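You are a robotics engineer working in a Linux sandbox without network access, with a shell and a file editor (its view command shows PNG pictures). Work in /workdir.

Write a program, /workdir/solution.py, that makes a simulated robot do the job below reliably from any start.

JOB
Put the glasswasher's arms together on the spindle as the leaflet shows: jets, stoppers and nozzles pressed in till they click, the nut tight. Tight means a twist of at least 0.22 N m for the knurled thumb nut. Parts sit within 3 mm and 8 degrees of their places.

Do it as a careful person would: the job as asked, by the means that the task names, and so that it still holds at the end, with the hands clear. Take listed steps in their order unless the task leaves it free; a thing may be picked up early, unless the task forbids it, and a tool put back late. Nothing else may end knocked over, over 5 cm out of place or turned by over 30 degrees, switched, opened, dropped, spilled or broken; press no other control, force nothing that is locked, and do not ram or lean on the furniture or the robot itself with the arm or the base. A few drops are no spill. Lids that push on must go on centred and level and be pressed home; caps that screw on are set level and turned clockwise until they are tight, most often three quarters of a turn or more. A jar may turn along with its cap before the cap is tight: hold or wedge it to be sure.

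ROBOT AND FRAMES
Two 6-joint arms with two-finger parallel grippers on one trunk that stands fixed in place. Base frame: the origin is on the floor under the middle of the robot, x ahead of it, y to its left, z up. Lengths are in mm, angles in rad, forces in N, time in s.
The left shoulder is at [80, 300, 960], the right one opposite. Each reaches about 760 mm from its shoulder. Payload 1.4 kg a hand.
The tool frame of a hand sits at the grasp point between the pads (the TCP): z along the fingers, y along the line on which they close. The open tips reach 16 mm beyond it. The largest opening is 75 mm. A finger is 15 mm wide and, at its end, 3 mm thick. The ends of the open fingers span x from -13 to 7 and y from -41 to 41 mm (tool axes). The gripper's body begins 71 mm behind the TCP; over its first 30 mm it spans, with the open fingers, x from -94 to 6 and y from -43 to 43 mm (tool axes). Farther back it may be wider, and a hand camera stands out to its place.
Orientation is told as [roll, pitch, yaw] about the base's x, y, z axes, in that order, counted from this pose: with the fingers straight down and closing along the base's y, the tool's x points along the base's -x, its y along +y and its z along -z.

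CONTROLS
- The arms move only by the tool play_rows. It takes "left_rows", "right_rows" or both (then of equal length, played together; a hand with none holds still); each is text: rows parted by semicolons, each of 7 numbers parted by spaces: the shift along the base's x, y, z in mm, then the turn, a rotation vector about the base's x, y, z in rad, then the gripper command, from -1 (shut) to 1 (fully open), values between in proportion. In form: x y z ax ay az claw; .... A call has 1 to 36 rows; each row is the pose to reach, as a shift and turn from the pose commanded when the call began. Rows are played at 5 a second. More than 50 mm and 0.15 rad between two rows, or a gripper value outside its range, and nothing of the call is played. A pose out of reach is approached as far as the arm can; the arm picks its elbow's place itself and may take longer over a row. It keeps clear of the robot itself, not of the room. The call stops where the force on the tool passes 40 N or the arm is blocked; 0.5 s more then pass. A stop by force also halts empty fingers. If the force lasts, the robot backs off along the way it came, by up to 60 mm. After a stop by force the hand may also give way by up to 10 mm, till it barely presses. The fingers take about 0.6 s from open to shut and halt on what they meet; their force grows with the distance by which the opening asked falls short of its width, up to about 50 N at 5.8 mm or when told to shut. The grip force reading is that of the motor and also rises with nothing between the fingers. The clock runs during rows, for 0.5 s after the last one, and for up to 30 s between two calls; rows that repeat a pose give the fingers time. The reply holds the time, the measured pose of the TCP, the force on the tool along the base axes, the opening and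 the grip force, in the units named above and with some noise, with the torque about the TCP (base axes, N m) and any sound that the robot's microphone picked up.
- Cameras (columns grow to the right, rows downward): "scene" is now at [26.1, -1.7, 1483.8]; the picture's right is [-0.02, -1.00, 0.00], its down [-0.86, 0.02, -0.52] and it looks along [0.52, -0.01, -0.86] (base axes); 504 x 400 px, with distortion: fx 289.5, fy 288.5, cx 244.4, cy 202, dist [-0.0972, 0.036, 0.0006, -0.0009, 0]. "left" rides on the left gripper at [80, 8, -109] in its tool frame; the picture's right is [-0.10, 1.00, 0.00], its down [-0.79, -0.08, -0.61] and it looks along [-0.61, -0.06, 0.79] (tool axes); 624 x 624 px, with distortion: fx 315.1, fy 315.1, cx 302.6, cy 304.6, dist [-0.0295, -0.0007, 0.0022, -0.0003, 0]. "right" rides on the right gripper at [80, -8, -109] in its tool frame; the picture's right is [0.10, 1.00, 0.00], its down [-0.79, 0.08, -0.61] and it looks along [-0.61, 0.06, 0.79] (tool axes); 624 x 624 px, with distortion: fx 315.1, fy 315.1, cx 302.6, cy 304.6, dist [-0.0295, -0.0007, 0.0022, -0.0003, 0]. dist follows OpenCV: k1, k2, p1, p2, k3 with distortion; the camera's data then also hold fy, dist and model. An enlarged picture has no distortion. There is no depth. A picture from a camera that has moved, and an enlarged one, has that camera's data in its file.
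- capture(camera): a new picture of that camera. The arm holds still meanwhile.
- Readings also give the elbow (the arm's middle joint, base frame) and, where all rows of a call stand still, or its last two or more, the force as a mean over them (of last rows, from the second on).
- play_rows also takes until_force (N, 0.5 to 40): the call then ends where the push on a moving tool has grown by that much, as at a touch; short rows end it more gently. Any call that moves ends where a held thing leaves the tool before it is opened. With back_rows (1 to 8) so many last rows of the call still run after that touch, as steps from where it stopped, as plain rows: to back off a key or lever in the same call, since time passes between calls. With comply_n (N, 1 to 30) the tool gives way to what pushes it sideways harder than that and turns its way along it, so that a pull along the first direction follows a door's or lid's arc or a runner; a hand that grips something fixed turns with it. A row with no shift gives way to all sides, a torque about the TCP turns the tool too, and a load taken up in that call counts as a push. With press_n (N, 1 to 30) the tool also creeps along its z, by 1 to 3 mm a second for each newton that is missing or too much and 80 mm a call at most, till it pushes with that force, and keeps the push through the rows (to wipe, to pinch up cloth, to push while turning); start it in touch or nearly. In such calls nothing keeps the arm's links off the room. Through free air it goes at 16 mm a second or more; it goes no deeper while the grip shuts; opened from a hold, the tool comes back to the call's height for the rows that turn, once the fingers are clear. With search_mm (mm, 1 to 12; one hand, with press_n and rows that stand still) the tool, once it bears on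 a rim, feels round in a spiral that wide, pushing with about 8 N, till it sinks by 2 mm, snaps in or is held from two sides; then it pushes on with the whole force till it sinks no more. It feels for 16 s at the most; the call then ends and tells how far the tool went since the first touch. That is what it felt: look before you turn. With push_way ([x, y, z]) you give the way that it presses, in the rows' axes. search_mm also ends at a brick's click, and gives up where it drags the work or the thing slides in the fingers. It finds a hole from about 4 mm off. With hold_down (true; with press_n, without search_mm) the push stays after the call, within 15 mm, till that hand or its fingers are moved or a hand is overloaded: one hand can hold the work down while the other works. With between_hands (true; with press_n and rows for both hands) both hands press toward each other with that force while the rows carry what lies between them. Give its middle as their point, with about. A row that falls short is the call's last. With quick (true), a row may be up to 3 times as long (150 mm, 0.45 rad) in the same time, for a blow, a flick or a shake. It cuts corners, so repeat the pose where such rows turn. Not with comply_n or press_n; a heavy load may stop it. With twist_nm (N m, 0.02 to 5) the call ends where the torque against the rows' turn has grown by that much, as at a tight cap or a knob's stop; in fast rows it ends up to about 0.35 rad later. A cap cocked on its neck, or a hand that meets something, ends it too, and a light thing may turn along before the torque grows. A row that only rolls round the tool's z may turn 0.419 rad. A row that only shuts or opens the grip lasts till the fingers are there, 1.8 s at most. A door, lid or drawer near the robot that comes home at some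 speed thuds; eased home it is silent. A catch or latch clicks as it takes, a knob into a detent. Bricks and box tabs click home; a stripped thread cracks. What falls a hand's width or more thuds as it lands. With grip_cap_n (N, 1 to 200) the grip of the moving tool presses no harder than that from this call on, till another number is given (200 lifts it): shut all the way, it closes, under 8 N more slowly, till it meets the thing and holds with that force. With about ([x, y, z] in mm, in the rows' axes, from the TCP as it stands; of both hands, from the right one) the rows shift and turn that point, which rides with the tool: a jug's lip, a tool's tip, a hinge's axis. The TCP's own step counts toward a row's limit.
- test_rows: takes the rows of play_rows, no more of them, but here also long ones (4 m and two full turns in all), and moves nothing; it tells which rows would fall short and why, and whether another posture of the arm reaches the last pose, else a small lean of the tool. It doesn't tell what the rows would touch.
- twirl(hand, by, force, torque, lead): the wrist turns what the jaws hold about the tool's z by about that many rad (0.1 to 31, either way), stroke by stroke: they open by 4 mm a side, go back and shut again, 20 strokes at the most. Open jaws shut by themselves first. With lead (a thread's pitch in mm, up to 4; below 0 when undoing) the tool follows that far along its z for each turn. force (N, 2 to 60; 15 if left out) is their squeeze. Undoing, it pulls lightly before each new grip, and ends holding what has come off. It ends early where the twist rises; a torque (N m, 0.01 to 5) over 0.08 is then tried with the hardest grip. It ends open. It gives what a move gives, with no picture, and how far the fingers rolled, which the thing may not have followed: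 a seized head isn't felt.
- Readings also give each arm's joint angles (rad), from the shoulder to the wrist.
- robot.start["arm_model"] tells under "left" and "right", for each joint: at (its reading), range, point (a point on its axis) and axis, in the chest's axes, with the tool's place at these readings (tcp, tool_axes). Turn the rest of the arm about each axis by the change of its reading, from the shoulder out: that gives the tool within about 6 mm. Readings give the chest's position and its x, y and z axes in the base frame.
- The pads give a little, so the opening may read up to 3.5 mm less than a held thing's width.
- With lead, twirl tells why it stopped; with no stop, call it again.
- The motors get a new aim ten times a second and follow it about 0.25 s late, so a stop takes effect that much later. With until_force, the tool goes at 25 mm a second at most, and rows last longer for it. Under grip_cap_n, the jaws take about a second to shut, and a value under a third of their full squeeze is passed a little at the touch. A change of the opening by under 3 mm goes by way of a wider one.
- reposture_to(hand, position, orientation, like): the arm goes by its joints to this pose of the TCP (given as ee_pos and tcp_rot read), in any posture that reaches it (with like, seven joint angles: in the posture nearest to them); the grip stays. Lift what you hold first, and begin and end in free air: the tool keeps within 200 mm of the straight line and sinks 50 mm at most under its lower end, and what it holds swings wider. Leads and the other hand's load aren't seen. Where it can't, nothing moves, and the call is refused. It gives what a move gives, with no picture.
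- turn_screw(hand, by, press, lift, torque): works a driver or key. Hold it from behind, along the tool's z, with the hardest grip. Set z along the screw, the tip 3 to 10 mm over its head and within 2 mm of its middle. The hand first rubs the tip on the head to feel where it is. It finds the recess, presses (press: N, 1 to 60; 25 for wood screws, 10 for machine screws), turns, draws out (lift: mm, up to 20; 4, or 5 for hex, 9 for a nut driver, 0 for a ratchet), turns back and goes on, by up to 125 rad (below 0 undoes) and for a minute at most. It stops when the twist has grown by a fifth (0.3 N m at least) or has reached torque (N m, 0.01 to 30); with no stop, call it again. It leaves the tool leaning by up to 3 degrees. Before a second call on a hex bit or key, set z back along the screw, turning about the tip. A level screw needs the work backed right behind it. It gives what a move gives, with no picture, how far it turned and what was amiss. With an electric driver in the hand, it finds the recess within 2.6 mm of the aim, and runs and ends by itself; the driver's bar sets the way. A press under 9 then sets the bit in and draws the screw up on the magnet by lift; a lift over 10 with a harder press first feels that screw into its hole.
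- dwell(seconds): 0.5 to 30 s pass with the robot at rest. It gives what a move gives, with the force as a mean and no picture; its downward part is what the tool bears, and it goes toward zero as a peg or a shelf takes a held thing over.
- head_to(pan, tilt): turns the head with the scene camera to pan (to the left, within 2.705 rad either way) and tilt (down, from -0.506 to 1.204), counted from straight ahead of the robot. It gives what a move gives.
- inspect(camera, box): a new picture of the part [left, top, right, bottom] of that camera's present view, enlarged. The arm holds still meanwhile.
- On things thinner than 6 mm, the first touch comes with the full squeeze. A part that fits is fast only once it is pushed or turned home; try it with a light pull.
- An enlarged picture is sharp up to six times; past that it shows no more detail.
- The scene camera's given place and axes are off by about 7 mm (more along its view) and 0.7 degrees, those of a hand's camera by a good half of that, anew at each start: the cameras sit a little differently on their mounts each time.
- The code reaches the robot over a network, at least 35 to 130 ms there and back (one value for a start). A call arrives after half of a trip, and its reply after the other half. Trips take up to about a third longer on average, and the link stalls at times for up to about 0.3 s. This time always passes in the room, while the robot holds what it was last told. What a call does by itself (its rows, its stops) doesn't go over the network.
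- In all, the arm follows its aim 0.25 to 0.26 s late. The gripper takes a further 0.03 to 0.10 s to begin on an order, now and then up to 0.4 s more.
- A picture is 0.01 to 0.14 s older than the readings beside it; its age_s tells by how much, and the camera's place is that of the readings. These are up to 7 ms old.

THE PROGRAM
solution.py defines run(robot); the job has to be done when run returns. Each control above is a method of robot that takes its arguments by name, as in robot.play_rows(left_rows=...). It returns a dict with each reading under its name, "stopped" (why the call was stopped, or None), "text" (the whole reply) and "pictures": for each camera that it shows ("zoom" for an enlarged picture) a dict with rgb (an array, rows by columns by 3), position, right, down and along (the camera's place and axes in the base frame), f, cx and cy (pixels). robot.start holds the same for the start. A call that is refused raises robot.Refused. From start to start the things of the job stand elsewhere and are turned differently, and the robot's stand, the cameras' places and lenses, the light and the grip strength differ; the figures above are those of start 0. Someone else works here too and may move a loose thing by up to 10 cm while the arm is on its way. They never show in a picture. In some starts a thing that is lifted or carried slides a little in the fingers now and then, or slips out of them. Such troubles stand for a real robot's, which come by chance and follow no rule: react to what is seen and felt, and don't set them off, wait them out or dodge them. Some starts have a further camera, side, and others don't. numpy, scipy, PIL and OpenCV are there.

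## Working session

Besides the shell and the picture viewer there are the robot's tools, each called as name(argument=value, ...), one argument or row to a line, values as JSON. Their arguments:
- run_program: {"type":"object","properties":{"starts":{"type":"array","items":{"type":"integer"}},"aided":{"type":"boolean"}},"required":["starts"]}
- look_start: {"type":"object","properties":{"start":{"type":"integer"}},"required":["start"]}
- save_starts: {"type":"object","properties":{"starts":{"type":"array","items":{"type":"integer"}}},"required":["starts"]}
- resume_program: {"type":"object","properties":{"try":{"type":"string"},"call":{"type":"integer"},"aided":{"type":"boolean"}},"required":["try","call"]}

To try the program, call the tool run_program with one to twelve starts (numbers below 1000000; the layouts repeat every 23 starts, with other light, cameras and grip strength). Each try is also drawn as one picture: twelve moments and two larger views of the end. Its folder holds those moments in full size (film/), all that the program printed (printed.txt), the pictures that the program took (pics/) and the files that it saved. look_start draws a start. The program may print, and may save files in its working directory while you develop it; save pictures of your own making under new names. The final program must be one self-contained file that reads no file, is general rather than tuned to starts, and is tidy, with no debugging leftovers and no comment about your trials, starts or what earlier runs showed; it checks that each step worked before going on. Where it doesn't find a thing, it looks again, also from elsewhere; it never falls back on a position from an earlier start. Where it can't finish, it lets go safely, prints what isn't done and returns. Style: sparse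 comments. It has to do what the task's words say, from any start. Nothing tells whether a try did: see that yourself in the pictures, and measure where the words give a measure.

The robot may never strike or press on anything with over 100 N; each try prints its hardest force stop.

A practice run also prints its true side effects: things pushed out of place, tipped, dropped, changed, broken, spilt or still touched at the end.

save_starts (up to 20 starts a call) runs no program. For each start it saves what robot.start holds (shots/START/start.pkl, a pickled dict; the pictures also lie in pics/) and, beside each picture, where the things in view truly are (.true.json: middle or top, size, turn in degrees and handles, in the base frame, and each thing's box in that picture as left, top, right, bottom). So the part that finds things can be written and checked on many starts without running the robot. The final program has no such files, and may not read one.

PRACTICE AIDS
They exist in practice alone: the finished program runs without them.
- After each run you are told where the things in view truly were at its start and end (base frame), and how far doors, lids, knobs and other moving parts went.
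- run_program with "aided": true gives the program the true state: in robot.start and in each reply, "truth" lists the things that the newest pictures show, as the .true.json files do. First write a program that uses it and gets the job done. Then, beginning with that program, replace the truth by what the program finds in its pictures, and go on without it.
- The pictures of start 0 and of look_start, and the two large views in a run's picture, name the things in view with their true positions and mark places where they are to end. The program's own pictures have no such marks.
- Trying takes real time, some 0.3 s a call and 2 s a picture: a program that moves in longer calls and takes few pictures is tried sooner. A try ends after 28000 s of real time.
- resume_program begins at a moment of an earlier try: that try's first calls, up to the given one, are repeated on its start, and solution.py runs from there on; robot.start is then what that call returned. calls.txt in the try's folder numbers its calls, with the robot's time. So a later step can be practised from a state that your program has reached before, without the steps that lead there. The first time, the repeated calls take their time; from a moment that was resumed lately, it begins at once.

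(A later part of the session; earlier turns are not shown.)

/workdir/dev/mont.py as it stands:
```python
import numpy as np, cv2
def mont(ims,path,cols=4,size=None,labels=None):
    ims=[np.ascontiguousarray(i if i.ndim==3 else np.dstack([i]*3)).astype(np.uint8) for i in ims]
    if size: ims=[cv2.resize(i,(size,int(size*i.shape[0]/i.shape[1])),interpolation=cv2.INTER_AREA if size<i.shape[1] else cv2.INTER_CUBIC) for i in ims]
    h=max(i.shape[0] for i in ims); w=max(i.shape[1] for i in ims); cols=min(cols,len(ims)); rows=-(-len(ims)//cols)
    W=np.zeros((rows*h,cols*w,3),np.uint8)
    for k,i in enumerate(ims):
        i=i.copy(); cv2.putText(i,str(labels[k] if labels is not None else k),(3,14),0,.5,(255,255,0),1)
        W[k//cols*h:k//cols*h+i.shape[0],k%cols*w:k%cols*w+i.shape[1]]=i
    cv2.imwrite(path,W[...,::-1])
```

```bash
cd /workdir; cat src/k_*.py src/l_*.py
```

```text
PAD = np.array([(6, 16), (-7, 16), (-18, 1), (-28, -10.5), (6, -10.5)])
HEADINGS = np.arange(-180, 180, 15) * DEG


def pad_point(lean, depth):
    """The point of the tool that lies amid the pads, at a depth above their lowest corner."""
    ahead, up = vec(-np.cos(lean), np.sin(lean)), vec(-np.sin(lean), -np.cos(lean))
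    heights = PAD @ up - (PAD @ up).min() - depth
    cuts = [a + (b - a) * p / (p - q)
            for a, b, p, q in zip(PAD, np.roll(PAD, -1, 0), heights, np.roll(heights, -1)) if p * q < 0]
    middle, corner = np.mean(cuts, 0), PAD[heights.argmin()]
    off = (middle - corner) @ ahead
    if abs(lean) > 20 * DEG:
        middle = middle - ahead * (off - np.clip(off, -4, 4))
    return vec(middle[0], 0, middle[1])


def sites(kind, pose):
    """Where a thing can be gripped: point, depth of the fingertips below it, width, headings, cost."""
    low, high = kind.waist
    if not kind.round:
        along = yaw_of(pose) + vec(0, np.pi)
        width, hub = 2 * kind.solids[0].high[1], kind.solids[1].high[1]
        for x in (hub + 13, 66, 100)[:3 if kind is WASH else 2]:
            for side in (-1, 1):
                yield apply(pose, [side * x, 0, 11]), 7.5, width, along, kind.weight * x / 65
        for askew in vec(0, 10, 17, 24, 33, 42, -10, -17, -24, -33, -42) * DEG:
            yield apply(pose, [0, 0, 12]), 8.5, 2 * hub, along + askew, .8 + askew ** 2
    elif abs(pose[2, 2]) < .7:
        along, depth = np.arctan2(pose[1, 2], pose[0, 2]) + vec(0, np.pi), min(kind.radius - 1.8, 6)
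        for shift in (0, 2, 3.5):
            yield apply(pose, [0, 0, (low + high) / 2 + shift]), depth, 2 * kind.radius, along, shift / 5
        yield apply(pose, kind.centre), depth, kind.height, along + np.pi / 2, 1.
    else:
        ends = sorted(apply(pose, [(0, 0, low), (0, 0, high)]), key=lambda point: point[2])
        depth = min(high - low - 5, 8)
        yield ends[1] + (3.3 + (high - low) // 20 * 4) * unit(ends[0] - ends[1]), depth, 2 * kind.radius, HEADINGS, 0.


def towing_sites(kind, pose):
    for ring in kind.solids[2:]:
        yield apply(pose, ring.centre + .6 * UP), 3.3, 2 * ring.high[1], HEADINGS, abs(ring.centre[0]) / 100


def squeezed(kind, hold, site):
    """How a thing that lies thus between the pads sits once they have shut on a point of it."""
    hold = hold.copy()
    point, axis = apply(hold, site), hold[:3, 2]
    if kind.round:
        aligned = unit(axis * ([0, 1, 0] if abs(axis[1]) > .7 else [1, 0, 1]))
        hold[:3, :3] = tip_onto(axis, aligned) @ hold[:3, :3]
    return moved(hold, point * [1, 0, 1] - apply(hold, site))


class Grasp:
    def __init__(self, hand, thing, pose, tool, pinch, width, cost):
        self.hand, self.thing, self.pose = hand, thing, pose
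        self.tool, self.pinch, self.width, self.cost = tool, pinch, width, cost
        self.site = apply(inverse(pose) @ tool, pinch)
        self.hold = squeezed(thing.kind, inverse(tool) @ pose, self.site)
        self.opening = self.lift = None


class Goal:
    """Where a thing is to go. It comes down from rise above there and may be let go up to drop above there."""

    play = 3.5  # how far each finger opens to let go

    def __init__(self, kind, poses, rise=30., drop=0.):
        self.kind, self.poses, self.rise, self.drop = kind, poses, rise, drop

    def tools(self, hold):
        """The tool's poses that would put the held thing there, each with a cost of its own."""
        tools = [pose @ inverse(hold) for pose in self.poses]
        if self.kind.round:
            centre, tool = self.poses[0][:3, 3], tools[0]
            headings = HEADINGS - np.arctan2(-tool[0, 1], tool[1, 1]) if abs(tool[2, 1]) < .5 else []
            tools = [level(centre, heading) @ level(-centre) @ tool for heading in headings]
        return [(0., tool) for tool in tools]


class Stopover(Goal):
    """A free place on the table. A round part may be set down there a little aslant."""

    play = 7.

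    def tools(self, hold):
        if not self.kind.round:
            return super().tools(hold)
        rest, tools = self.poses[0], []
        upright = rest[2, 2] > .7
        for lean in np.arange(-40, 53, 3) * DEG:
            axis = tool_axes(0, lean) @ hold[:3, 2]
            slant = (np.arccos(np.clip(axis[2], -1, 1)) - tilt_of(rest)) / DEG / (8 if upright else 25)
            if abs(slant) < 1:
                for heading in HEADINGS if upright else [np.angle(complex(*rest[:2, 2]) / complex(*axis[:2]))]:
                    tool = frame(tool_axes(heading, lean))
                    shift = apply(rest, self.kind.centre) - apply(tool @ hold, self.kind.centre)
                    shift[2] = TABLE - (self.kind.skin @ (tool @ hold)[2, :3]).min() - (tool @ hold)[2, 3]
                    tools.append((3 * slant ** 2, moved(tool, shift)))
        return tools


def posture_cost(hand, tool):
    """How awkward a pose is for the arm; None if it is plainly out of reach."""
    q = hand.chain.angles(tool)
    if q is None or hand.chain.room(q) < -.15:
        return None
    lean = np.arccos(np.clip(-tool[2, 2], -1, 1))
    return (lean / .6) ** 2 * .5 + .3 * q[5] ** 2 + 5 * max(.3 - hand.chain.room(q), 0)


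class Planner:
    """Chooses the hand, the grip and the way of putting down."""

    LEANS = vec(0, 12, 22, 30, 38, 45, -12, -22) * DEG
    STEEP = vec(-33, -28, 48, 51) * DEG

    def __init__(self, hands, scene, shunned=()):
        self.hands, self.scene, self.shunned = hands, scene, shunned
        self.known_grasps, self.known_costs, self.known_puts = {}, {}, {}

    def grasps(self, thing, where=sites):
        """The grasps of a thing that seem within reach, the easiest first."""
        if (thing, where) not in self.known_grasps:
            kind, found = thing.kind, []
            poses = [thing.pose] + [flipped(kind, thing.pose)] * (kind is SLEEVE and not thing.upright)
            for pose in poses:
                for point, depth, width, headings, cost in where(kind, pose):
                    for lean in self.LEANS if thing.upright else np.r_[self.LEANS, self.STEEP]:
                        pinch = pad_point(lean, depth)
                        for hand, heading in product(self.hands, headings):
                            axes = tool_axes(heading, lean)
                            tool = frame(axes, point - axes @ pinch)
                            if (awkward := posture_cost(hand, tool)) is not None:
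                                failed = sum(norm(off[:3]) < 12 and norm(off[3:]) < .4
                                             for off in (gap(tool, other) for other in self.shunned))
                                found.append(Grasp(hand, thing, pose, tool, pinch, width, cost + awkward + 2 * failed))
            self.known_grasps[thing, where] = sorted(found, key=lambda grasp: grasp.cost)
        return self.known_grasps[thing, where]

    def hidden(self, hand, scene, tool, point):
        """Whether something stands between the hand's camera and a point."""
        eye = hand.camera_at(tool).eye
        return scene.clearance(np.linspace(eye, point + 22 * unit(eye - point), 30), within=5.) < 2

    def tightness(self, grasp):
        """The cost of a grasp's tight spots, or None if it cannot be had."""
        if grasp not in self.known_costs:
            self.known_costs[grasp] = self.check_grasp(grasp)
        return self.known_costs[grasp]

    def check_grasp(self, grasp):
        """Also fills in how far the fingers open and from where they come."""
        hand, tool, kind = grasp.hand, grasp.tool, grasp.thing.kind
        others = self.scene.without(grasp.thing)
        q = hand.chain.reach(tool)
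        if q is None:
            return None
        for play in (7, 4.5, 3):
            grasp.opening = grasp.width + 2 * play
            room = hand.clearance(others, tool, grasp.opening, q)
            if room > (1.4 if play > 3 else .7):
                break
        else:
            return None
        if not kind.round:
            points, ways, _ = gripper_skin()
            shut = apply(inverse(grasp.hold), points + grasp.width * ways)
            beside = [solid for solid in kind.solids[:2] if 2 * solid.high[1] != grasp.width]
            if (hand.clearance(Scene([grasp.thing]), tool, grasp.opening) < .5
                    or any(solid.distance(shut).min() < .8 for solid in beside)):
                return None
        for way in (UP, unit(UP - tool[:3, 2]), -tool[:3, 2], unit(UP * .3 - tool[:3, 2] * [1, 1, 0])):
            grasp.lift = 4 * UP + 36 * way
            poses = [moved(tool, grasp.lift * share) for share in (1, .3, .6)]
            if hand.chain.reach(poses[0]) is None:
                continue
            rooms = [hand.clearance(others, pose, grasp.opening) for pose in poses]
            dragged = min(others.clearance(apply(pose @ grasp.hold, kind.skin)) for pose in poses)
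            if min(rooms) > min(room, 2) - .3 and dragged > -1:
                blind = self.hidden(hand, others, poses[0], apply(tool, [0, 0, 10]))
                return (7 - play) / 4 + max(1.8 - room, 0) + max(8 - rooms[0], 0) / 4 + 1.5 * blind + .3 * (way is not UP)
        return None

    def check_put(self, hand, thing, hold, width, tool, goal):
        """The cost of putting down with this pose of the tool, and the height of letting go; or None."""
        key = (hand.side, goal, *(tool[:3] * [50, 50, 50, 2]).round().ravel())
        if key not in self.known_puts:
            self.known_puts[key] = None
            others = self.scene.without(thing)
            lowest, tightest = None, 15.
            for height in np.linspace(goal.rise, 0, int(goal.rise / 9) + 1):
                pose = moved(tool, height * UP)
                q = hand.chain.reach(pose)
                room = -1 if q is None else hand.clearance(others, pose, width + 2 * goal.play, q)
                if room < (.4 if height == 0 else 1.5):
                    break
                lowest, tightest = height, min(tightest, room + 5 * (height == 0))
            if lowest is not None and lowest <= goal.drop:
                above = moved(tool, max(goal.rise - 15, 0) * UP)
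                blind = self.hidden(hand, others, above, (above @ hold)[:3, 3])
                falling = lowest / 25 + 2 * (lowest > 0 and not thing.kind.round)
                self.known_puts[key] = falling + max(6 - tightest, 0) / 3 + 2 * blind, lowest
        return self.known_puts[key]

    def put(self, hand, thing, hold, width, goal, bound=np.inf):
        """The best (cost, pose of the tool at the goal, height of letting go), or None."""
        options = [(cost + awkward, tool) for cost, tool in goal.tools(hold)
                   if (awkward := posture_cost(hand, tool)) is not None]
        best = None
        for cost, tool in sorted(options, key=lambda option: option[0]):
            if cost >= bound:
                break
            checked = self.check_put(hand, thing, hold, width, tool, goal)
            if checked and cost + checked[0] < bound:
                bound = cost + checked[0]
                best = bound, tool, checked[1]
        return best

    def move(self, things, goal, bound=np.inf):
        """The best (cost, grasp) that takes one of the things to the goal, or anywhere if there is none; or None."""
        best, puts = None, {}
        for grasp in sorted((grasp for thing in things for grasp in self.grasps(thing)), key=lambda grasp: grasp.cost):
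            if grasp.cost >= bound:
                break
            if self.known_costs.get(grasp, 0) is None:
                continue
            shape = grasp.hold[:3] * [50, 50, 50, 2]
            key = (grasp.hand.side, *shape[:, 2 * grasp.thing.kind.round:].round().ravel())
            if key not in puts:
                puts[key] = self.put(grasp.hand, grasp.thing, grasp.hold, grasp.width, goal, bound - grasp.cost) if goal else [0.]
            if puts[key] is None or grasp.cost + puts[key][0] >= bound or self.tightness(grasp) is None:
                continue
            if (cost := grasp.cost + self.tightness(grasp) + puts[key][0]) < bound:
                bound, best = cost, (cost, grasp)
        return best

    def onward(self, thing, pose, goal):
        """What move would tell if the thing lay at another pose."""
        there = Thing(thing.kind, pose)
        return Planner(self.hands, self.scene.without(thing).plus(there)).move([there], goal)

    def stopovers(self, thing, spots, lying=False):
        """Places to set a thing down, spread over the roomiest of these spots."""
        kind, others = thing.kind, self.scene.without(thing)
        rooms = np.min([other.distance(spots + height * UP, 110.) for other in others.things for height in (6, 45)], 0)
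        radial = np.min([norm((spots - hand.chain.shoulder)[:, :2]) for hand in self.hands], 0)
        merits = rooms - np.maximum(radial - 400, 0) / 4 - np.abs(spots[:, 1]) / 12
        merits[rooms < min(kind.radius + 18, 40)] = -np.inf
        while merits.max() > -np.inf:
            spot = spots[merits.argmax()]
            merits[norm(spots - spot) < 55] = -np.inf
            if lying:
                for yaw in vec(180, 140, 220, 100, 260) * DEG:
                    yield Stopover(kind, [lying_at(kind, spot, yaw)])
            elif kind.round:
                yield Stopover(kind, [level(spot)])
            else:
                for yaw in vec(0, 25, -25, 50, -50, 75, -75) * DEG:
                    if others.clearance(apply(level(spot, yaw), kind.skin), table=False) > 10:
                        yield Stopover(kind, [level(spot, yaw), level(spot, yaw + np.pi)])

    def relay(self, thing, goal, spots, future):
        """The best (cost, grasp, stopover) that brings a thing nearer to its goal; or None.

        Its stopover stays clear of what the future scene holds. A part that cannot be stood up at once
        is laid down so that it can be next time.
        """
        if self.move([thing], None) is None:
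            return None
        later = Planner(self.hands, future)
        for lying in (False, True)[:1 + (not thing.upright)]:
            found = []
            for stopover in islice(later.stopovers(thing, spots, lying), 40 if lying or not thing.kind.round else 14):
                rest = stopover.poses[0]
                if first := self.move([thing], stopover):
                    then = Stopover(thing.kind, [level(apply(rest, thing.kind.centre) * [1, 1, 0] + TABLE * UP)])
                    if second := (self if goal else later).onward(thing, rest, then if lying else goal):
                        found.append((first[0] + second[0], first[1], stopover))
                if len(found) == 4:
                    break
            if found:
                return min(found, key=lambda option: option[0])
        return None

    def tow(self, thing, goal):
        """A grasp on a socket, and the change of place that draws a far arm to where it can be lifted; or None."""
        others = self.scene.without(thing)
        grasps = (grasp for grasp in self.grasps(thing, towing_sites) if self.tightness(grasp) is not None)
        for grasp in islice(grasps, 6):
            site = apply(grasp.tool, grasp.pinch)
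            inward = unit((grasp.hand.chain.shoulder - site) * [1, 1, 0])
            ways = sorted(product((40, 70, 110), (0, .7, -.7), (0, .3, -.3, .6, -.6)), key=lambda w: w[0] + 150 * abs(w[2]))
            for length, aside, yaw in ways:
                shift = length * turn(aside * UP) @ inward
                changes = [level(site + share * shift, share * yaw) @ level(-site) for share in np.linspace(1, .1, 10)]
                if all(grasp.hand.chain.reach(change @ grasp.tool) is not None
                       and others.clearance(apply(change @ thing.pose, thing.kind.skin), table=False) > 8
                       and grasp.hand.clearance(others, change @ grasp.tool, grasp.opening) > 4 for change in changes):
                    if self.onward(thing, changes[0] @ thing.pose, goal):
                        return grasp, changes[::-1]
        return None

    def blockers(self, things, goal):
        """Loose parts that stand in the way of moving one of the things, the nearest first."""
        loose = [other for other in self.scene.loose() if other not in things]
        bare = Planner(self.hands, self.scene.without(*loose))
        plan = bare.move(things, goal) or bare.move(things, None)
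        if plan is None:
            return []
        grasp = plan[1]
        tools = [grasp.tool, moved(grasp.tool, grasp.lift / 2)]
        if goal and (put := bare.put(grasp.hand, grasp.thing, grasp.hold, grasp.width, goal)):
            tools.append(moved(put[1], put[2] * UP))
        rooms = [min(grasp.hand.clearance(Scene([other]), tool, grasp.opening, table=False) for tool in tools)
                 for other in loose]
        return [loose[k] for k in np.argsort(rooms) if rooms[k] < 3]


# The left hand's viewpoints (x, y, z, heading and lean in degrees); the right hand's mirror them.
VIEWPOINTS = [(300, 330, 990, 0, -5), (290, 510, 980, 25, 0), (390, 580, 960, 50, 10), (450, 560, 960, -30, 20),
              (500, 480, 950, 10, 22), (520, 330, 960, -5, 20), (470, 400, 920, -75, 30), (380, 300, 930, -100, -10),
              (450, 230, 940, 65, 5), (510, 170, 960, -25, 25), (480, 80, 950, -70, 30), (400, 60, 950, 15, 20),
              (310, 110, 970, -20, -5)]


class Watch:
    """Both hands, and what their cameras tell of the table."""

    def __init__(self, robot):
        self.hands = [Hand(robot, side) for side in SIDES]
        self.scene = Scene()
        self.spots = None  # points of the table among the things

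    @property
    def stand(self):
        return self.scene.of(STAND)[0]

    def lacking(self):
        return [kind for kind in FIXTURES + PARTS if len(self.scene.of(kind)) < kind.count]

    def park(self, hand):
        if norm(gap(hand.pose, hand.home)[:3]) > 40:
            hand.travel(self.scene, hand.home)

    def take_turn(self, hand):
        for other in self.hands:
            if other is not hand:
                self.park(other)

    def viewpoints(self, shift=(0, 0, 0), swing=0):
        return [(hand, frame(tool_axes(SIDES[hand.side] * (heading + swing) * DEG, lean * DEG),
                             (vec(x, y, z) + shift) * [1, SIDES[hand.side], 1]))
                for hand in self.hands for x, y, z, heading, lean in VIEWPOINTS]

    def viewpoints_near(self, place, count=7):
        def remoteness(viewpoint):
            camera = viewpoint[0].camera_at(viewpoint[1])
            pixel = camera.project(place)
            seen = camera.local(place)[2] > 50 and camera.shows(pixel, 50)
            return norm(camera.eye - place) + 1e3 * (not seen or sample(covered(camera), pixel[None, None])[0, 0])

        viewpoints = self.viewpoints()
        return [viewpoints[k] for k in sorted(np.argsort([remoteness(viewpoint) for viewpoint in viewpoints])[:count])]

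    def photograph(self, viewpoints):
        pictures = []
        for hand, pose in viewpoints:
            try:
                self.take_turn(hand)
                hand.travel(self.scene, pose)
            except Trouble:
                continue
            if hand.opening < 70:
                hand.set_opening(75)
            pictures.append(hand.look())
        return pictures

    def calibrate(self, pictures):
        calibration = Calibration({hand.side: hand.chain for hand in self.hands}, pictures)
        calibration.align_pairs()
        calibration.adjust()
        for hand in self.hands:
            own = [picture for picture in pictures if picture.side == hand.side]
            share = fit_fingers(hand.chain, own)
            note("fingers", hand.side, len(own), share, gap(hand.chain.grip, np.eye(4)))  #dev
            white = np.median([gripper_grey(picture) for picture in own], 0)
            for picture in own:
                picture.white, picture.tool = white, picture.tool @ hand.chain.grip
            hand.lens = own[0]

    def survey(self):
        pictures = self.photograph(self.viewpoints())
        self.calibrate(pictures)
        find_things(self.scene, Overhead(pictures), FIXTURES + PARTS, 3.)
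        if len(self.scene.things) < 8:
            raise Trouble("the things are not to be seen")
        change = levelling(self.scene)
        note("levelling", apply(change, [500, 0, 740]) - [500, 0, 740], turn_of(change[:3, :3]) / DEG)  #dev
        for hand in self.hands:
            hand.chain.rebase(change)
        for picture in pictures:
            picture.pose, picture.tool = change @ picture.pose, change @ picture.tool
        for thing in self.scene.things[1:]:
            thing.pose = change @ thing.pose
        for thing in self.scene.things[1:]:
            thing.pose, share = identify(thing.kind, thing.pose, self.scene.without(thing), pictures)
            note("found", thing, share)  #dev
        find_things(self.scene, Overhead(pictures), FIXTURES + PARTS)
        keep("survey", pictures)  #dev
        if self.lacking():
            self.search(lambda: not self.lacking(), first=1)
        if not self.scene.of(STAND):
            raise Trouble("the stand is not to be seen")
        outline = np.vstack([apply(thing.pose, thing.kind.solids[0].points) for thing in self.scene.things[1:]])
        planes = ConvexHull(outline[:, :2]).equations
        grid = np.array(list(product(range(300, 640, 15), range(-540, 541, 15), [TABLE])))
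        self.spots = grid[(grid[:, :2] @ planes[:, :2].T + planes[:, 2] < 0).all(1)]

    def review(self, pictures):
        """Brings what is known of the loose parts up to date."""
        for thing in self.scene.loose():
            others = self.scene.without(thing)
            if len(others.views(pictures, thing.middle, thing.kind.radius * .7)) >= 3:
                pose, share = identify(thing.kind, thing.pose, others, pictures)
                if share < .25:
                    note("gone", thing, share)  #dev
                    self.scene.things.remove(thing)
                elif norm(apply(pose, thing.kind.centre) - thing.middle) > 2.5 or pose[:3, 2] @ thing.pose[:3, 2] < .95:
                    note("moved", thing, "to", Thing(thing.kind, pose), share)  #dev
                    thing.pose = pose
        known = len(self.scene.things)  #dev
        find_things(self.scene, Overhead(pictures), FIXTURES + PARTS, 1.5)
        note("review", *[f"{fmt(t)} {t.share:.2f}" for t in self.scene.things[known:]], "lacking", [k.name for k in self.lacking()])  #dev
        keep("review", (self, pictures))  #dev

    def search(self, found, place=None, first=0):
        """Looks round a place, then over the whole table from changing viewpoints, till found() says so."""
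        rounds = [self.viewpoints(), self.viewpoints((-15, -45, -10), 25), self.viewpoints((-40, 40, 25), -25)][first:]
        for viewpoints in ([] if place is None else [self.viewpoints_near(place)]) + rounds:
            self.review(self.photograph(viewpoints))
            if found():
                return
```

```bash
cd /workdir; cat src/m_*.py; cat dev/lib.py dev/harness.py dev/dbg.py dev/pick.py; cat solution.py
```

```text
class Handling(Watch):
    """Picks things up, puts them down and presses them in."""

    def sight(self, picture, thing, radius):
        """A close-up, with all that may hide the thing in it."""
        held = [(hand.held.kind.solids, hand.held.pose) for hand in self.hands if hand.held not in (None, thing)]
        picture = copy(picture)
        picture.blocked = covered(picture, held, int(picture.f / 220))
        ray = np.linspace(picture.eye, thing.middle, 60)
        near = [other for other in self.scene.things
                if other is not thing and other.distance(ray, radius + 6).min() < radius + 5]
        return picture, [(gripper(picture.opening)[:-2], picture.tool)] + [(o.kind.solids, o.pose) for o in near]

    def measure(self, hand, thing, point):
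        """Looks closely at a loose thing; tells whether it is still about where it was."""
        kind = thing.kind
        picture = hand.zoom(point, kind.radius + 14 if kind.round else 70)
        views = [self.sight(picture, thing, kind.radius + 10)]
        pose, share = close_fit(views[0], kind.solids, thing.pose, slack(kind, thing.pose, 1.2), kind.centre)
        there = share > .55 or share > .3 and (not kind.round or filling(views, kind, pose) > .4)
        note("measure", thing, share, gap(pose, thing.pose)[:3], gap(pose, thing.pose)[3:] / DEG, there)  #dev
        show("measure", picture, (kind.solids, pose), text=f"{share:.2f}")  #dev
        if there:
            thing.pose = pose
        return there

    def measure_hold(self, hand, picture):
        """Finds how the held thing sits in the fingers."""
        thing, tool = hand.held, picture.tool
        kind, thing.pose = thing.kind, tool @ hand.hold
        pinch = apply(inverse(hand.hold), hand.pinch)
        spread = np.kron(np.eye(2), tool[:3, :3]) * vec(1, .4, 1, .02, .08, .02)
        views = [self.sight(picture, thing, kind.radius + 10)]
        pose, share = close_fit(views[0], kind.solids, thing.pose, spread, pinch, 2.)
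        change = gap(inverse(tool) @ pose, hand.hold)
        note("hold", kind.name, share, change[:3], change[3:] / DEG)  #dev
        show("hold", picture, (kind.solids, pose), text=f"{share:.2f}")  #dev
        if share > .3:
            thing.pose, hand.hold = pose, inverse(tool) @ pose
        return share

    def approach(self, hand, tool, point, way, shares, within):
        """Comes to a pose in stages along a way; each stage corrects the one before."""
        for share in shares:
            hand.nudge(moved(tool, share * way), point, 8.)
            note("  stage", share, apply(hand.pose, point) - apply(moved(tool, share * way), point))  #dev
        return hand.settle_at(moved(tool, shares[-1] * way), point, within)

    def pick(self, grasp):
        hand, thing = grasp.hand, grasp.thing
        note("pick", hand.side, thing, grasp.tool, "open", grasp.opening, "lift", grasp.lift)  #dev
        self.take_turn(hand)
        hand.set_opening(grasp.opening)
        hand.travel(self.scene, moved(grasp.tool, grasp.lift))
        before, hand.pinch = thing.pose, grasp.pinch
        site = apply(grasp.tool, grasp.pinch)
        if not self.measure(hand, thing, site):
            raise Missing(thing)
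        shift = apply(thing.pose @ inverse(before), site) - site
        tool = moved(grasp.tool, shift)
        miss = self.approach(hand, tool, grasp.pinch, grasp.lift, (.55, .2, 0), 1.3)
        note("  at grasp", miss, gap(hand.pose, tool)[3:] / DEG)  #dev
        self.measure(hand, thing, site)
        hand.set_opening(0)
        note("  closed", hand.opening, hand.reply[hand.side + "_finger_force"], "width", grasp.width)  #dev
        if not grasp.width - 5 < hand.opening < grasp.width + 2:
            hand.set_opening(grasp.opening)
            hand.glide(moved(tool, grasp.lift))
            raise Missing(thing)
        hand.held, hand.width, hand.hold = thing, grasp.width, inverse(hand.pose) @ thing.pose
        if thing.kind.round:
            hand.hold[1, 3] -= apply(hand.hold, [0, 0, np.mean(thing.kind.waist)])[1]
        hand.follow(hand.line(moved(hand.pose, 4 * UP)) + hand.line(moved(tool, grasp.lift), moved(tool, 4 * UP)), 12.)
        self.measure_hold(hand, hand.zoom(apply(hand.pose, hand.pinch), thing.kind.radius + 14 if thing.kind.round else 70))

    def let_go(self, hand, rise):
        thing = hand.held
        thing.pose = hand.pose @ hand.hold
        hand.set_opening(hand.width + 7)
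        hand.held = None
        hand.glide(moved(hand.pose, rise * UP), 12.)

    def carry(self, hand, goal):
        """Brings the held thing over its goal; tells the pose it is to have there and how high it is let go."""
        plan = Planner(self.hands, self.scene).put(hand, hand.held, hand.hold, hand.width, goal)
        if plan is None:
            raise Trouble("no way to put it down")
        _, tool, drop = plan
        note("carry", tool, "drop", drop)  #dev
        hand.travel(self.scene, moved(tool, goal.rise * UP))
        return tool @ hand.hold, drop

    def lower(self, hand, pose, height, step=4., **options):
        """Takes the held thing to a height over a pose; tells where its foot then is from that pose."""
        tool, foot = moved(pose @ inverse(hand.hold), height * UP), hand.hold[:3, 3]
        path = hand.line(tool)[:-1] + [hand.near_angles(tool, foot)]
        if hand.follow(path, step, **options):
            raise Trouble("stopped")
        off = apply(hand.pose, foot) - pose[:3, 3]
        note("  lower", height, off, gap(hand.pose @ hand.hold, pose)[3:] / DEG, "F", hand.force)  #dev
        return off

    def aim(self, hand, host, solids, point):
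        """Looks at the held thing and a point of its host together; tells how far off this camera sees that point."""
        thing = hand.held
        thing.pose = hand.pose @ hand.hold
        ends = [point, apply(thing.pose, [0, 0, thing.kind.height])]
        picture = hand.zoom(np.mean(ends, 0), norm(ends[0] - ends[1]) / 2 + 12 if thing.kind.round else 70)
        self.measure_hold(hand, picture)
        seen, share = close_fit(self.sight(picture, host, 200), solids, host.pose, vec(1, 1, .7, .002, .002, .004),
                                apply(inverse(host.pose), point))
        shift = apply(seen @ inverse(host.pose), point) - point
        note("aim", share, shift)  #dev
        show("aim", picture, (solids, seen), (thing.kind.solids, thing.pose), text=f"{share:.2f}")  #dev
        return shift * (share > .3)

    def enter(self, hand, pose, mouth, host, solids, within):
        """Gets the held thing's foot past the mouth, which lies that high over its pose; tells the pose as seen."""
        point, shift = pose[:3, 3] + mouth * UP, np.zeros(3)
        slant = hand.swing(point)[:, 1]
        slant = slant / slant[2] - UP
        for attempt in range(7):
            for height in (14, 7):
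                self.lower(hand, moved(pose, shift + height * slant), mouth + height, 6.)
            shift = self.aim(hand, host, solids, point)
            seen, foot = moved(pose, shift), hand.hold[:3, 3]
            target = point + shift + (attempt > 1) * circle(1.5, 0, count=5)[attempt % 5]
            hand.line_up(foot, target - UP, within)
            hand.swing_by(foot, target[2] - 6 - apply(hand.pose, foot)[2], free=False)
            note("  swung", apply(hand.pose, foot) - point - shift, "F", hand.force)  #dev
            for give in (5, 14, None):
                if apply(hand.pose, foot)[2] < target[2] - 3.5 or "snap" in hand.heard:
                    return seen
                if give:
                    hand.push(moved(seen, target - seen[:3, 3] - 5 * UP) @ inverse(hand.hold), give / hand.give())
                    note("  pushed", give / hand.give(), apply(hand.pose, foot) - point - shift, "F", hand.force)  #dev
            self.aim(hand, host, solids, point)  #dev
            hand.relax()
        raise Trouble("it does not go in")

    def thread_on(self, hand, goal):
        """Lowers a ring or an arm's hub down the spindle."""
        pose, drop = self.carry(hand, goal)
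        mouth = apply(self.stand.pose, SPINDLE_TOP * UP)[2] - pose[2, 3]
        pose = self.enter(hand, pose, mouth, self.stand, STAND.solids[3:5], 1.2)
        if mouth > drop + 30:
            self.lower(hand, pose, drop + 15, 10., free=False)
        off = self.lower(hand, pose, drop - 2, free=False)
        thing = hand.held
        self.let_go(hand, goal.rise - drop - 8)
        thing.pose, thing.fitted = pose, True
        return off[2] - drop

    def plug_in(self, hand, goal, host):
        pose, _ = self.carry(hand, goal)
        thing = hand.held
        ring = copy(min(host.kind.solids, key=lambda solid: norm(apply(host.pose, solid.centre) - pose[:3, 3])))
        ring.colour = ""
        pose = self.enter(hand, pose, thing.kind.stem, host, [ring], .8)
        for force in (5, 10, 16):
            if "snap" in hand.heard:
                break
            hand.push(pose @ inverse(hand.hold), force)
            note("  push", force, (hand.pose @ hand.hold)[:3, 3] - pose[:3, 3], hand.force)  #dev
        hand.relax()
        note("  relaxed", (hand.pose @ hand.hold)[:3, 3] - pose[:3, 3], hand.force)  #dev
        self.let_go(hand, goal.rise)
        thing.pose, thing.fitted = pose, True
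        self.measure(hand, thing, thing.middle)
import glob,pickle,sys,os,time
sys.path.insert(0,'/workdir/dev')
for _f in sorted(glob.glob('/workdir/src/*.py')): exec(compile(open(_f).read(),_f,'exec'))
from mont import mont
np.set_printoptions(precision=2,suppress=True,linewidth=200)
def load_old(path):
    L=pickle.load(open(path+'/log.pkl','rb')); am=L[0]['read']['arm_model']
    chains={h:Chain(am[h],vec(0,0,960)) for h in SIDES}; P=[]; qp={h:np.array(am[h]['at'])[JOINTS] for h in SIDES}; pl={h:np.zeros(6) for h in SIDES}
    for l in L:
        h=l['hand']; q=np.array(l['read'][h+'_joint angles'])[JOINTS]
        pl[h]=np.clip(pl[h]+(q-qp[h])/.004,-1,1); qp[h]=q
        p=Picture(l['pic'],h,q,pl[h],l['read'][h+'_opening']); p.tag=l['tag']; chains[h].place(p); P.append(p)
    truth=list({(t['name'],tuple(t['centre'])):t for l in L for t in l['read'].get('truth',[])}.values())
    return chains,P,truth
def revive(ds):
    out=[]
    for d in ds:
        p=Picture.__new__(Picture); p.__dict__.update(d); out.append(p)
    return out
def loadP(path): return revive(pickle.load(open(path,'rb')))
def flip(im): return np.ascontiguousarray(im[::-1,::-1])
def draw(im,p,solids,pose,hidden=(),col=(0,255,0),k=1,spacing=3):
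    pts,_,_=outline(p,solids,pose,hidden,spacing)
    for u in p.project(apply(pose,pts)): cv2.circle(im,tuple(((u+.5)*k*16-8).round().astype(int)),10,col,-1,cv2.LINE_AA,4)
    return im
def gam(im,g=.6): return (255*(im/255.)**g).astype(np.uint8)
def load_run(path):
    S=pickle.load(open(path+'/S.pkl','rb')); am=S['start']['arm_model']
    chains={h:Chain(am[h],np.array(S['start']['chest position'])) for h in SIDES}
    P=loadP(path+'/P.pkl')
    truth=list({(t['name'],tuple(np.round(t['centre']))):t for t in S['truth']}.values())
    return chains,P,truth
exec(compile(open('/workdir/dev/harness.py').read(),'/workdir/dev/harness.py','exec'))
# dev harness: logging, call counting, checkpoints
import hashlib,io,traceback
LAGS=[]; LOG=[None]; SPY=[None]; COUNT=[0]
def fmt(x):
    if isinstance(x,Thing): return f"{x.kind.name}@{x.pose[:3,3].round(1)} yaw{yaw_of(x.pose)/DEG:.1f} tilt{tilt_of(x.pose)/DEG:.1f}"
    if isinstance(x,np.ndarray) and x.shape==(4,4):
        return f"T{x[:3,3].round(1)} h{np.arctan2(-x[0,1],x[1,1])/DEG:.0f} l{np.arctan2(-x[2,0],-x[2,2])/DEG:.0f}"
    if isinstance(x,(float,np.floating)): return f"{x:.2f}"
    return str(x)
def note(*a):
    line=f"[{SPY[0].n if SPY[0] else 0} c{time.process_time():.0f}] "+" ".join(map(fmt,a))
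    if LOG[0]: print(line,file=LOG[0],flush=True)
    else: print(line)
class Spy:
    def __init__(s,robot,n=0): s.r=robot; s.n=n; s.start=robot.start; s.Refused=robot.Refused; s.last=None
    def __getattr__(s,name):
        f=getattr(s.r,name)
        def g(**k):
            try: out=f(**k)
            except s.Refused as e:
                note('REFUSED',name,e); raise
            s.n+=1
            if 'truth' in out: s.truth=out['truth']
            if name not in('capture','inspect'):
                odd={k:v for k,v in out.items() if not k.startswith(('left_','right_','chest','head')) and k not in('t','text','pictures','truth') and v and 'joints allow' not in k and k!='stops so far'}
                if odd: note('  reply',name,odd)
                s.last=out
            return out
        return g
def _names(): return {id(v):k for k,v in globals().items() if isinstance(v,(type,Kind)) and (isinstance(v,Kind) or v.__module__ in('builtins',globals().get('__name__')) and k[0].isupper())}
class _P(pickle.Pickler):
    def persistent_id(s,o):
        if isinstance(o,Spy): return ('robot',)
        if id(o) in s.names: return ('name',s.names[id(o)])
        if isinstance(o,np.ndarray) and o.dtype==np.uint8 and o.size>1e5:
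            f=os.path.abspath('arr/'+hashlib.md5(o.tobytes()).hexdigest()+'.png'); os.makedirs('arr',exist_ok=True)
            if not os.path.exists(f): cv2.imwrite(f,o,[cv2.IMWRITE_PNG_COMPRESSION,1])
            return ('arr',f)
class _U(pickle.Unpickler):
    def persistent_load(s,p):
        return SPY[0] if p[0]=='robot' else globals()[p[1]] if p[0]=='name' else cv2.imread(p[1])
def keep(tag,obj):
    if not LOG[0]: return
    os.makedirs('keep',exist_ok=True); p=_P(open(f'keep/{SPY[0].n:04d}_{tag}.pkl','wb')); p.names=_names(); p.dump(obj)
def fetch(path): return _U(open(sorted(glob.glob(path))[-1],'rb')).load()
def show(tag,picture,*things,text=''):
    if not LOG[0]: return
    im=gam(picture.rgb,.7).copy()
    for k,(solids,pose) in enumerate(things): draw(im,picture,solids,pose,[(gripper(picture.opening)[:-2],picture.tool)],[(0,255,0),(255,0,255),(0,255,255)][k%3],spacing=7)
    im=flip(im); cv2.putText(im,f'{SPY[0].n} {tag} {text}',(4,18),0,.6,(255,255,0),2)
    os.makedirs('dbg',exist_ok=True); COUNT[0]+=1; cv2.imwrite(f'dbg/{SPY[0].n:04d}_{COUNT[0]%100:02d}_{tag}.jpg',im[...,::-1])
def begin(robot,checkpoint=None):
    LOG[0]=open('log.txt','w'); n=int(os.path.basename(sorted(glob.glob(checkpoint))[-1])[:4]) if checkpoint else 0
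    SPY[0]=Spy(robot,n)
    return fetch(checkpoint) if checkpoint else SPY[0]
def upgrade(w):
    for h in w.hands:
        d=h.__dict__
        if 'q' in d: d['motors']=d.pop('q'); d['play']=d.pop('way'); d['heard']=''
        d.setdefault('bend',0.); d.setdefault('weight',0.); d.setdefault('spot',np.zeros(3))
    return w
import sys,glob,cv2
sys.path.insert(0,'/workdir/dev')
from mont import mont
run=sys.argv[1]; lo=int(sys.argv[2]) if len(sys.argv)>2 else 0; hi=int(sys.argv[3]) if len(sys.argv)>3 else 9999; pat=sys.argv[4] if len(sys.argv)>4 else ''
size=int(sys.argv[5]) if len(sys.argv)>5 else 400
fs=[f for f in sorted(glob.glob(f'/workdir/runs/{run}*/dbg/*{pat}*.jpg')) if lo<=int(f.split('/')[-1][:4])<=hi][:24]
mont([cv2.imread(f)[...,::-1] for f in fs],'/tmp/m.png',cols=1600//size,size=size,labels=['']*len(fs))
import glob,cv2,sys
sys.path.insert(0,'/workdir/dev')
from mont import mont
run=sys.argv[1]; size=int(sys.argv[2])
fs=[sorted(glob.glob(f'/workdir/runs/{run}*/dbg/{w}*'))[-1] for w in sys.argv[3:]]
mont([cv2.imread(f)[...,::-1] for f in fs],'/tmp/m.png',cols=1600//size,size=size,labels=['']*len(fs))
exec(open('/workdir/dev/lib.py').read())
def truth(name):
    for t in getattr(SPY[0],'truth',[]):
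        if name in t['name']: return t['centre'],t['yaw']
def run(robot):
    w,hand,nut=begin(robot,'/workdir/runs/031_start0/keep/0428*.pkl')
    S=w.stand.pose
    try:
        axis=apply(S,[0,0,123]); lean=36*DEG; pinch=pad_point(lean,8)
        def tool(h):
            ax=tool_axes(h,lean); return frame(ax,nut.pose[:3,3]+14*UP-ax@pinch)
        h0=90*DEG
        hand.follow([hand.chain.reach(tool(h),-.02) for h in np.linspace(-35*DEG,h0,12)[1:]],45.)
        hand.settle_at(tool(h0),pinch,2.5)
        hand.set_opening(0); start=hand.pose; c=axis*[1,1,0]; a0=0
        for a1 in [-10,-20,-25,-30,-33,-36,-39,-42,-45,-48,-51,-54,-57,-60,-65,-70,-75,-80,-90,-100,-110]:
            path=[hand.chain.reach(moved(level(c,a)@level(-c)@start,a*1.5/2/np.pi*UP),-.03) for a in np.linspace(a0,a1,3)[1:]*DEG]
            st=hand.follow(path,45.,free=False); a0=a1
            lag=(hand.aim-hand.motors)*1000
            turned=gap(hand.pose,start)
            hand.look()
            note(a1,'lag',lag.round(),'T',hand.torque,hand.force.round(1),turned[3:]/DEG,(apply(hand.pose,pinch)-apply(start,pinch)).round(1),hand.opening,hand.heard,truth('nut'))
            if st or 'crack' in hand.heard: break
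    except Exception: note(traceback.format_exc())
```

```bash
cd /workdir; ls runs; ls runs/026_start0 | head -20; tail -80 runs/026_start0/log.txt; cat runs/026_start0/*.py 2>/dev/null | head -80
```

```text
002_start1
003_start0
004_start0
005_start0
006_start0
007_start0
008_start0
008_start3
009_start0
010_start13
010_start15
010_start18
010_start5
010_start9
011_start15
012_start15
013_start15
014_start15
015_start15
016_start15
017_start0
018_start0
018_start11
018_start17
019_start0
020_start0
020_start1
020_start2
020_start3
020_start4
020_start5
021_start0
022_start0
023_start0
024_start0
025_start0
026_start0
027_start0
028_start0
029_start0
030_start0
031_start0
032_start0
arr
calls.txt
dbg
film
film.png
keep
log.txt
pics
printed.txt
solution.py
[242 c2] pick left rinse arm@[626.2 363.3 739.2] yaw77.4 tilt0.4 T[622.  357.7 759. ] h53 l38 open 48.00 lift [ 0.  0. 40.]
[245 c4] measure rinse arm@[626.2 363.3 739.2] yaw77.4 tilt0.4 0.55 [ 0.42 -0.26 -0.69] [ 0.   -0.   -0.16] True
[246 c4]   stage 0.55 [-0.73 -0.28 -1.61]
[247 c4]   stage 0.20 [ 1.78 -0.29  1.63]
[248 c4]   stage 0 [ 2.56 -0.25  2.97]
[249 c4]   at grasp [ 0.76 -0.28  0.54] [-0.29 -0.1  -0.29]
[250 c5] measure rinse arm@[626.6 363.  738.5] yaw77.3 tilt0.4 0.67 [-0.36  1.97  0.47] [ 0.03 -0.02  0.33] True
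[251 c5]   closed 33.10 50.20 width 34.00
[253 c7] hold rinse arm 0.65 [ 0.76 -0.37 -0.48] [-0.39  0.19 -0.23]
[253 c7] carry T[536.4 -42.8 842.5] h-25 l37 drop 0.00
[255 c8]   lower 60.50 [-2.35  3.82 53.32] [0.7  1.28 0.19] F [-3.91  2.69 -1.96]
[256 c8]   lower 53.50 [-3.03  4.2  46.66] [0.63 1.22 0.18] F [ 4.75 -3.22 -1.37]
[257 c9] hold rinse arm 0.62 [-1.12 -0.37  0.52] [ 0.08 -0.33  0.43]
[257 c9] aim 0.85 [0.46 0.79 0.02]
[257 c9]     line_up [ 0.48  0.   -2.66] height 1.38
[258 c9]     line_up [ 0.48  0.   -2.99] height 0.59
[259 c9]     line_up [0.49 0.   1.47] height 6.75
[260 c9]     line_up [ 0.48  0.   -2.29] height 1.55
[261 c9]     line_up [ 0.55  0.   -1.5 ] height 0.17
[262 c9]   swung [-0.98  1.5  -5.04] F [-0.4  0.8 -0.8]
[263 c9]   lower 15.00 [-0.44  0.42 13.44] [ 0.08  0.18 -0.1 ] F [ 0.39 -0.28 -0.31]
[264 c9]   lower -2.00 [ 0.67 -0.06 -0.45] [-0.21 -0.24 -0.03] F [ 0.13 -0.3   2.64]
[266 c10] left -0.45
[267 c11] measure rinse arm@[544.4 -44.5 823.4] yaw0.3 tilt0.1 0.66 [ 0.39  0.05 -0.28] [-0.02  0.04 -0.23] True
[267 c12] pick left bush@[507.4 377.3 739.8] yaw0.0 tilt0.0 T[501.  375.6 758.4] h15 l38 open 46.00 lift [ 0.  0. 40.]
[270 c13] measure bush@[507.4 377.3 739.8] yaw0.0 tilt0.0 0.74 [-1.46  0.42 -0.15] [0.01 0.16 0.  ] True
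[271 c13]   stage 0.55 [3.02 1.13 1.27]
[272 c13]   stage 0.20 [ 0.06  0.46 -0.56]
[273 c13]   stage 0 [7.77 0.82 5.82]
[276 c13]   at grasp [ 0.16  0.3  -0.03] [ 0.1  -0.13  0.23]
[277 c14] measure bush@[505.9 377.7 739.6] yaw0.0 tilt0.2 0.68 [0.89 0.75 0.13] [-0.14  0.03 -0.  ] True
[278 c14]   closed 30.30 49.80 width 32.00
[280 c15] hold bush 0.78 [ 0.54  0.02 -0.  ] [ 0.09  0.02 -0.09]
[280 c15] carry T[537.6 -41.8 859.9] h-30 l38 drop 0.00
[282 c15]   lower 42.50 [-0.23  1.7  44.02] [ 0.26 -0.14  0.51] F [-0.13  0.61  1.23]
[283 c15]   lower 35.50 [-0.07  0.26 37.31] [ 0.23 -0.19  0.4 ] F [-0.01 -0.12  1.08]
[284 c16] hold bush 0.66 [-0.13  0.19 -0.46] [-0.02  0.49  0.01]
[284 c16] aim 0.90 [ 0.02  0.66 -0.51]
[284 c16]     line_up [-0.18  0.   -0.45] height 10.76
[285 c16]   swung [-0.81  0.39 -3.47] F [-1.1  0.6  0.4]
[286 c16]   pushed 0.69 [-1.77  1.16 -9.31] F [ 4.5  -3.4  -0.21]
[287 c16]   lower -2.00 [-0.09  0.03  0.26] [ 0.14 -0.29  0.31] F [ 0.46 -0.1   1.26]
[289 c17] left 0.26
[290 c17] measure bush@[544.  -44.6 840.9] yaw-45.2 tilt0.1 0.63 [ 0.45 -0.25  1.11] [ 0.16  0.41 -0.  ] True
[290 c17] pick right nut@[ 636.6 -152.1  740.4] yaw-0.0 tilt0.2 T[ 630.5 -153.7  763.9] h15 l30 open 48.60 lift [ 0.  0. 40.]
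[294 c19] measure nut@[ 636.6 -152.1  740.4] yaw-0.0 tilt0.2 0.79 [-0.78 -0.01  0.8 ] [ 0.2  -0.63 -0.  ] True
[295 c19]   stage 0.55 [1.7  0.49 3.46]
[296 c19]   stage 0.20 [-1.1  -0.32 -0.43]
[297 c19]   stage 0 [-2.24 -0.65 -2.3 ]
[298 c19]   at grasp [-0.11 -0.11 -0.71] [ 0.23 -0.02  0.19]
[299 c19] measure nut@[ 635.8 -152.1  741.2] yaw-0.0 tilt0.9 0.83 [-0.45 -0.22  0.  ] [ 0.12 -0.25 -0.  ] True
[300 c19]   closed 33.80 49.80 width 34.60
[302 c19] hold nut 0.84 [-0.18  0.37  0.12] [-0.03  0.02  0.04]
[302 c19] carry T[539.2 -48.5 883. ] h30 l29 drop 0.00
exec(open('/workdir/dev/lib.py').read())
def run(robot):
    w=upgrade(begin(robot,'/workdir/runs/025_start0/keep/*step.pkl'))
    S=w.stand.pose
    try:
        for kind,h in ((RINSE,83.5),(BUSH,101.5)):
            yaws={WASH:(90,-90),RINSE:(0,180)}.get(kind,(0,))
            g=Goal([S@level([0,0,h],y*DEG) for y in yaws],SPINDLE_TOP+22-h,0,kind.round)
            gr,c=Planner(w.hands,w.scene).move([t for t in w.scene.of(kind) if not t.fitted],g)
            w.pick(gr); note('left',w.thread_on(gr.hand,g)); w.measure(gr.hand,gr.thing,gr.thing.middle); keep('step',w)
        g=Goal([S@level([0,0,120])],32,0,True)
        gr,c=Planner(w.hands,w.scene).move(w.scene.of(NUT),g); hand=gr.hand
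        w.pick(gr); pose,_=w.carry(hand,g); keep('nut',(w,hand,pose))
    except Exception: note(traceback.format_exc())
    keep('lags',LAGS)
```

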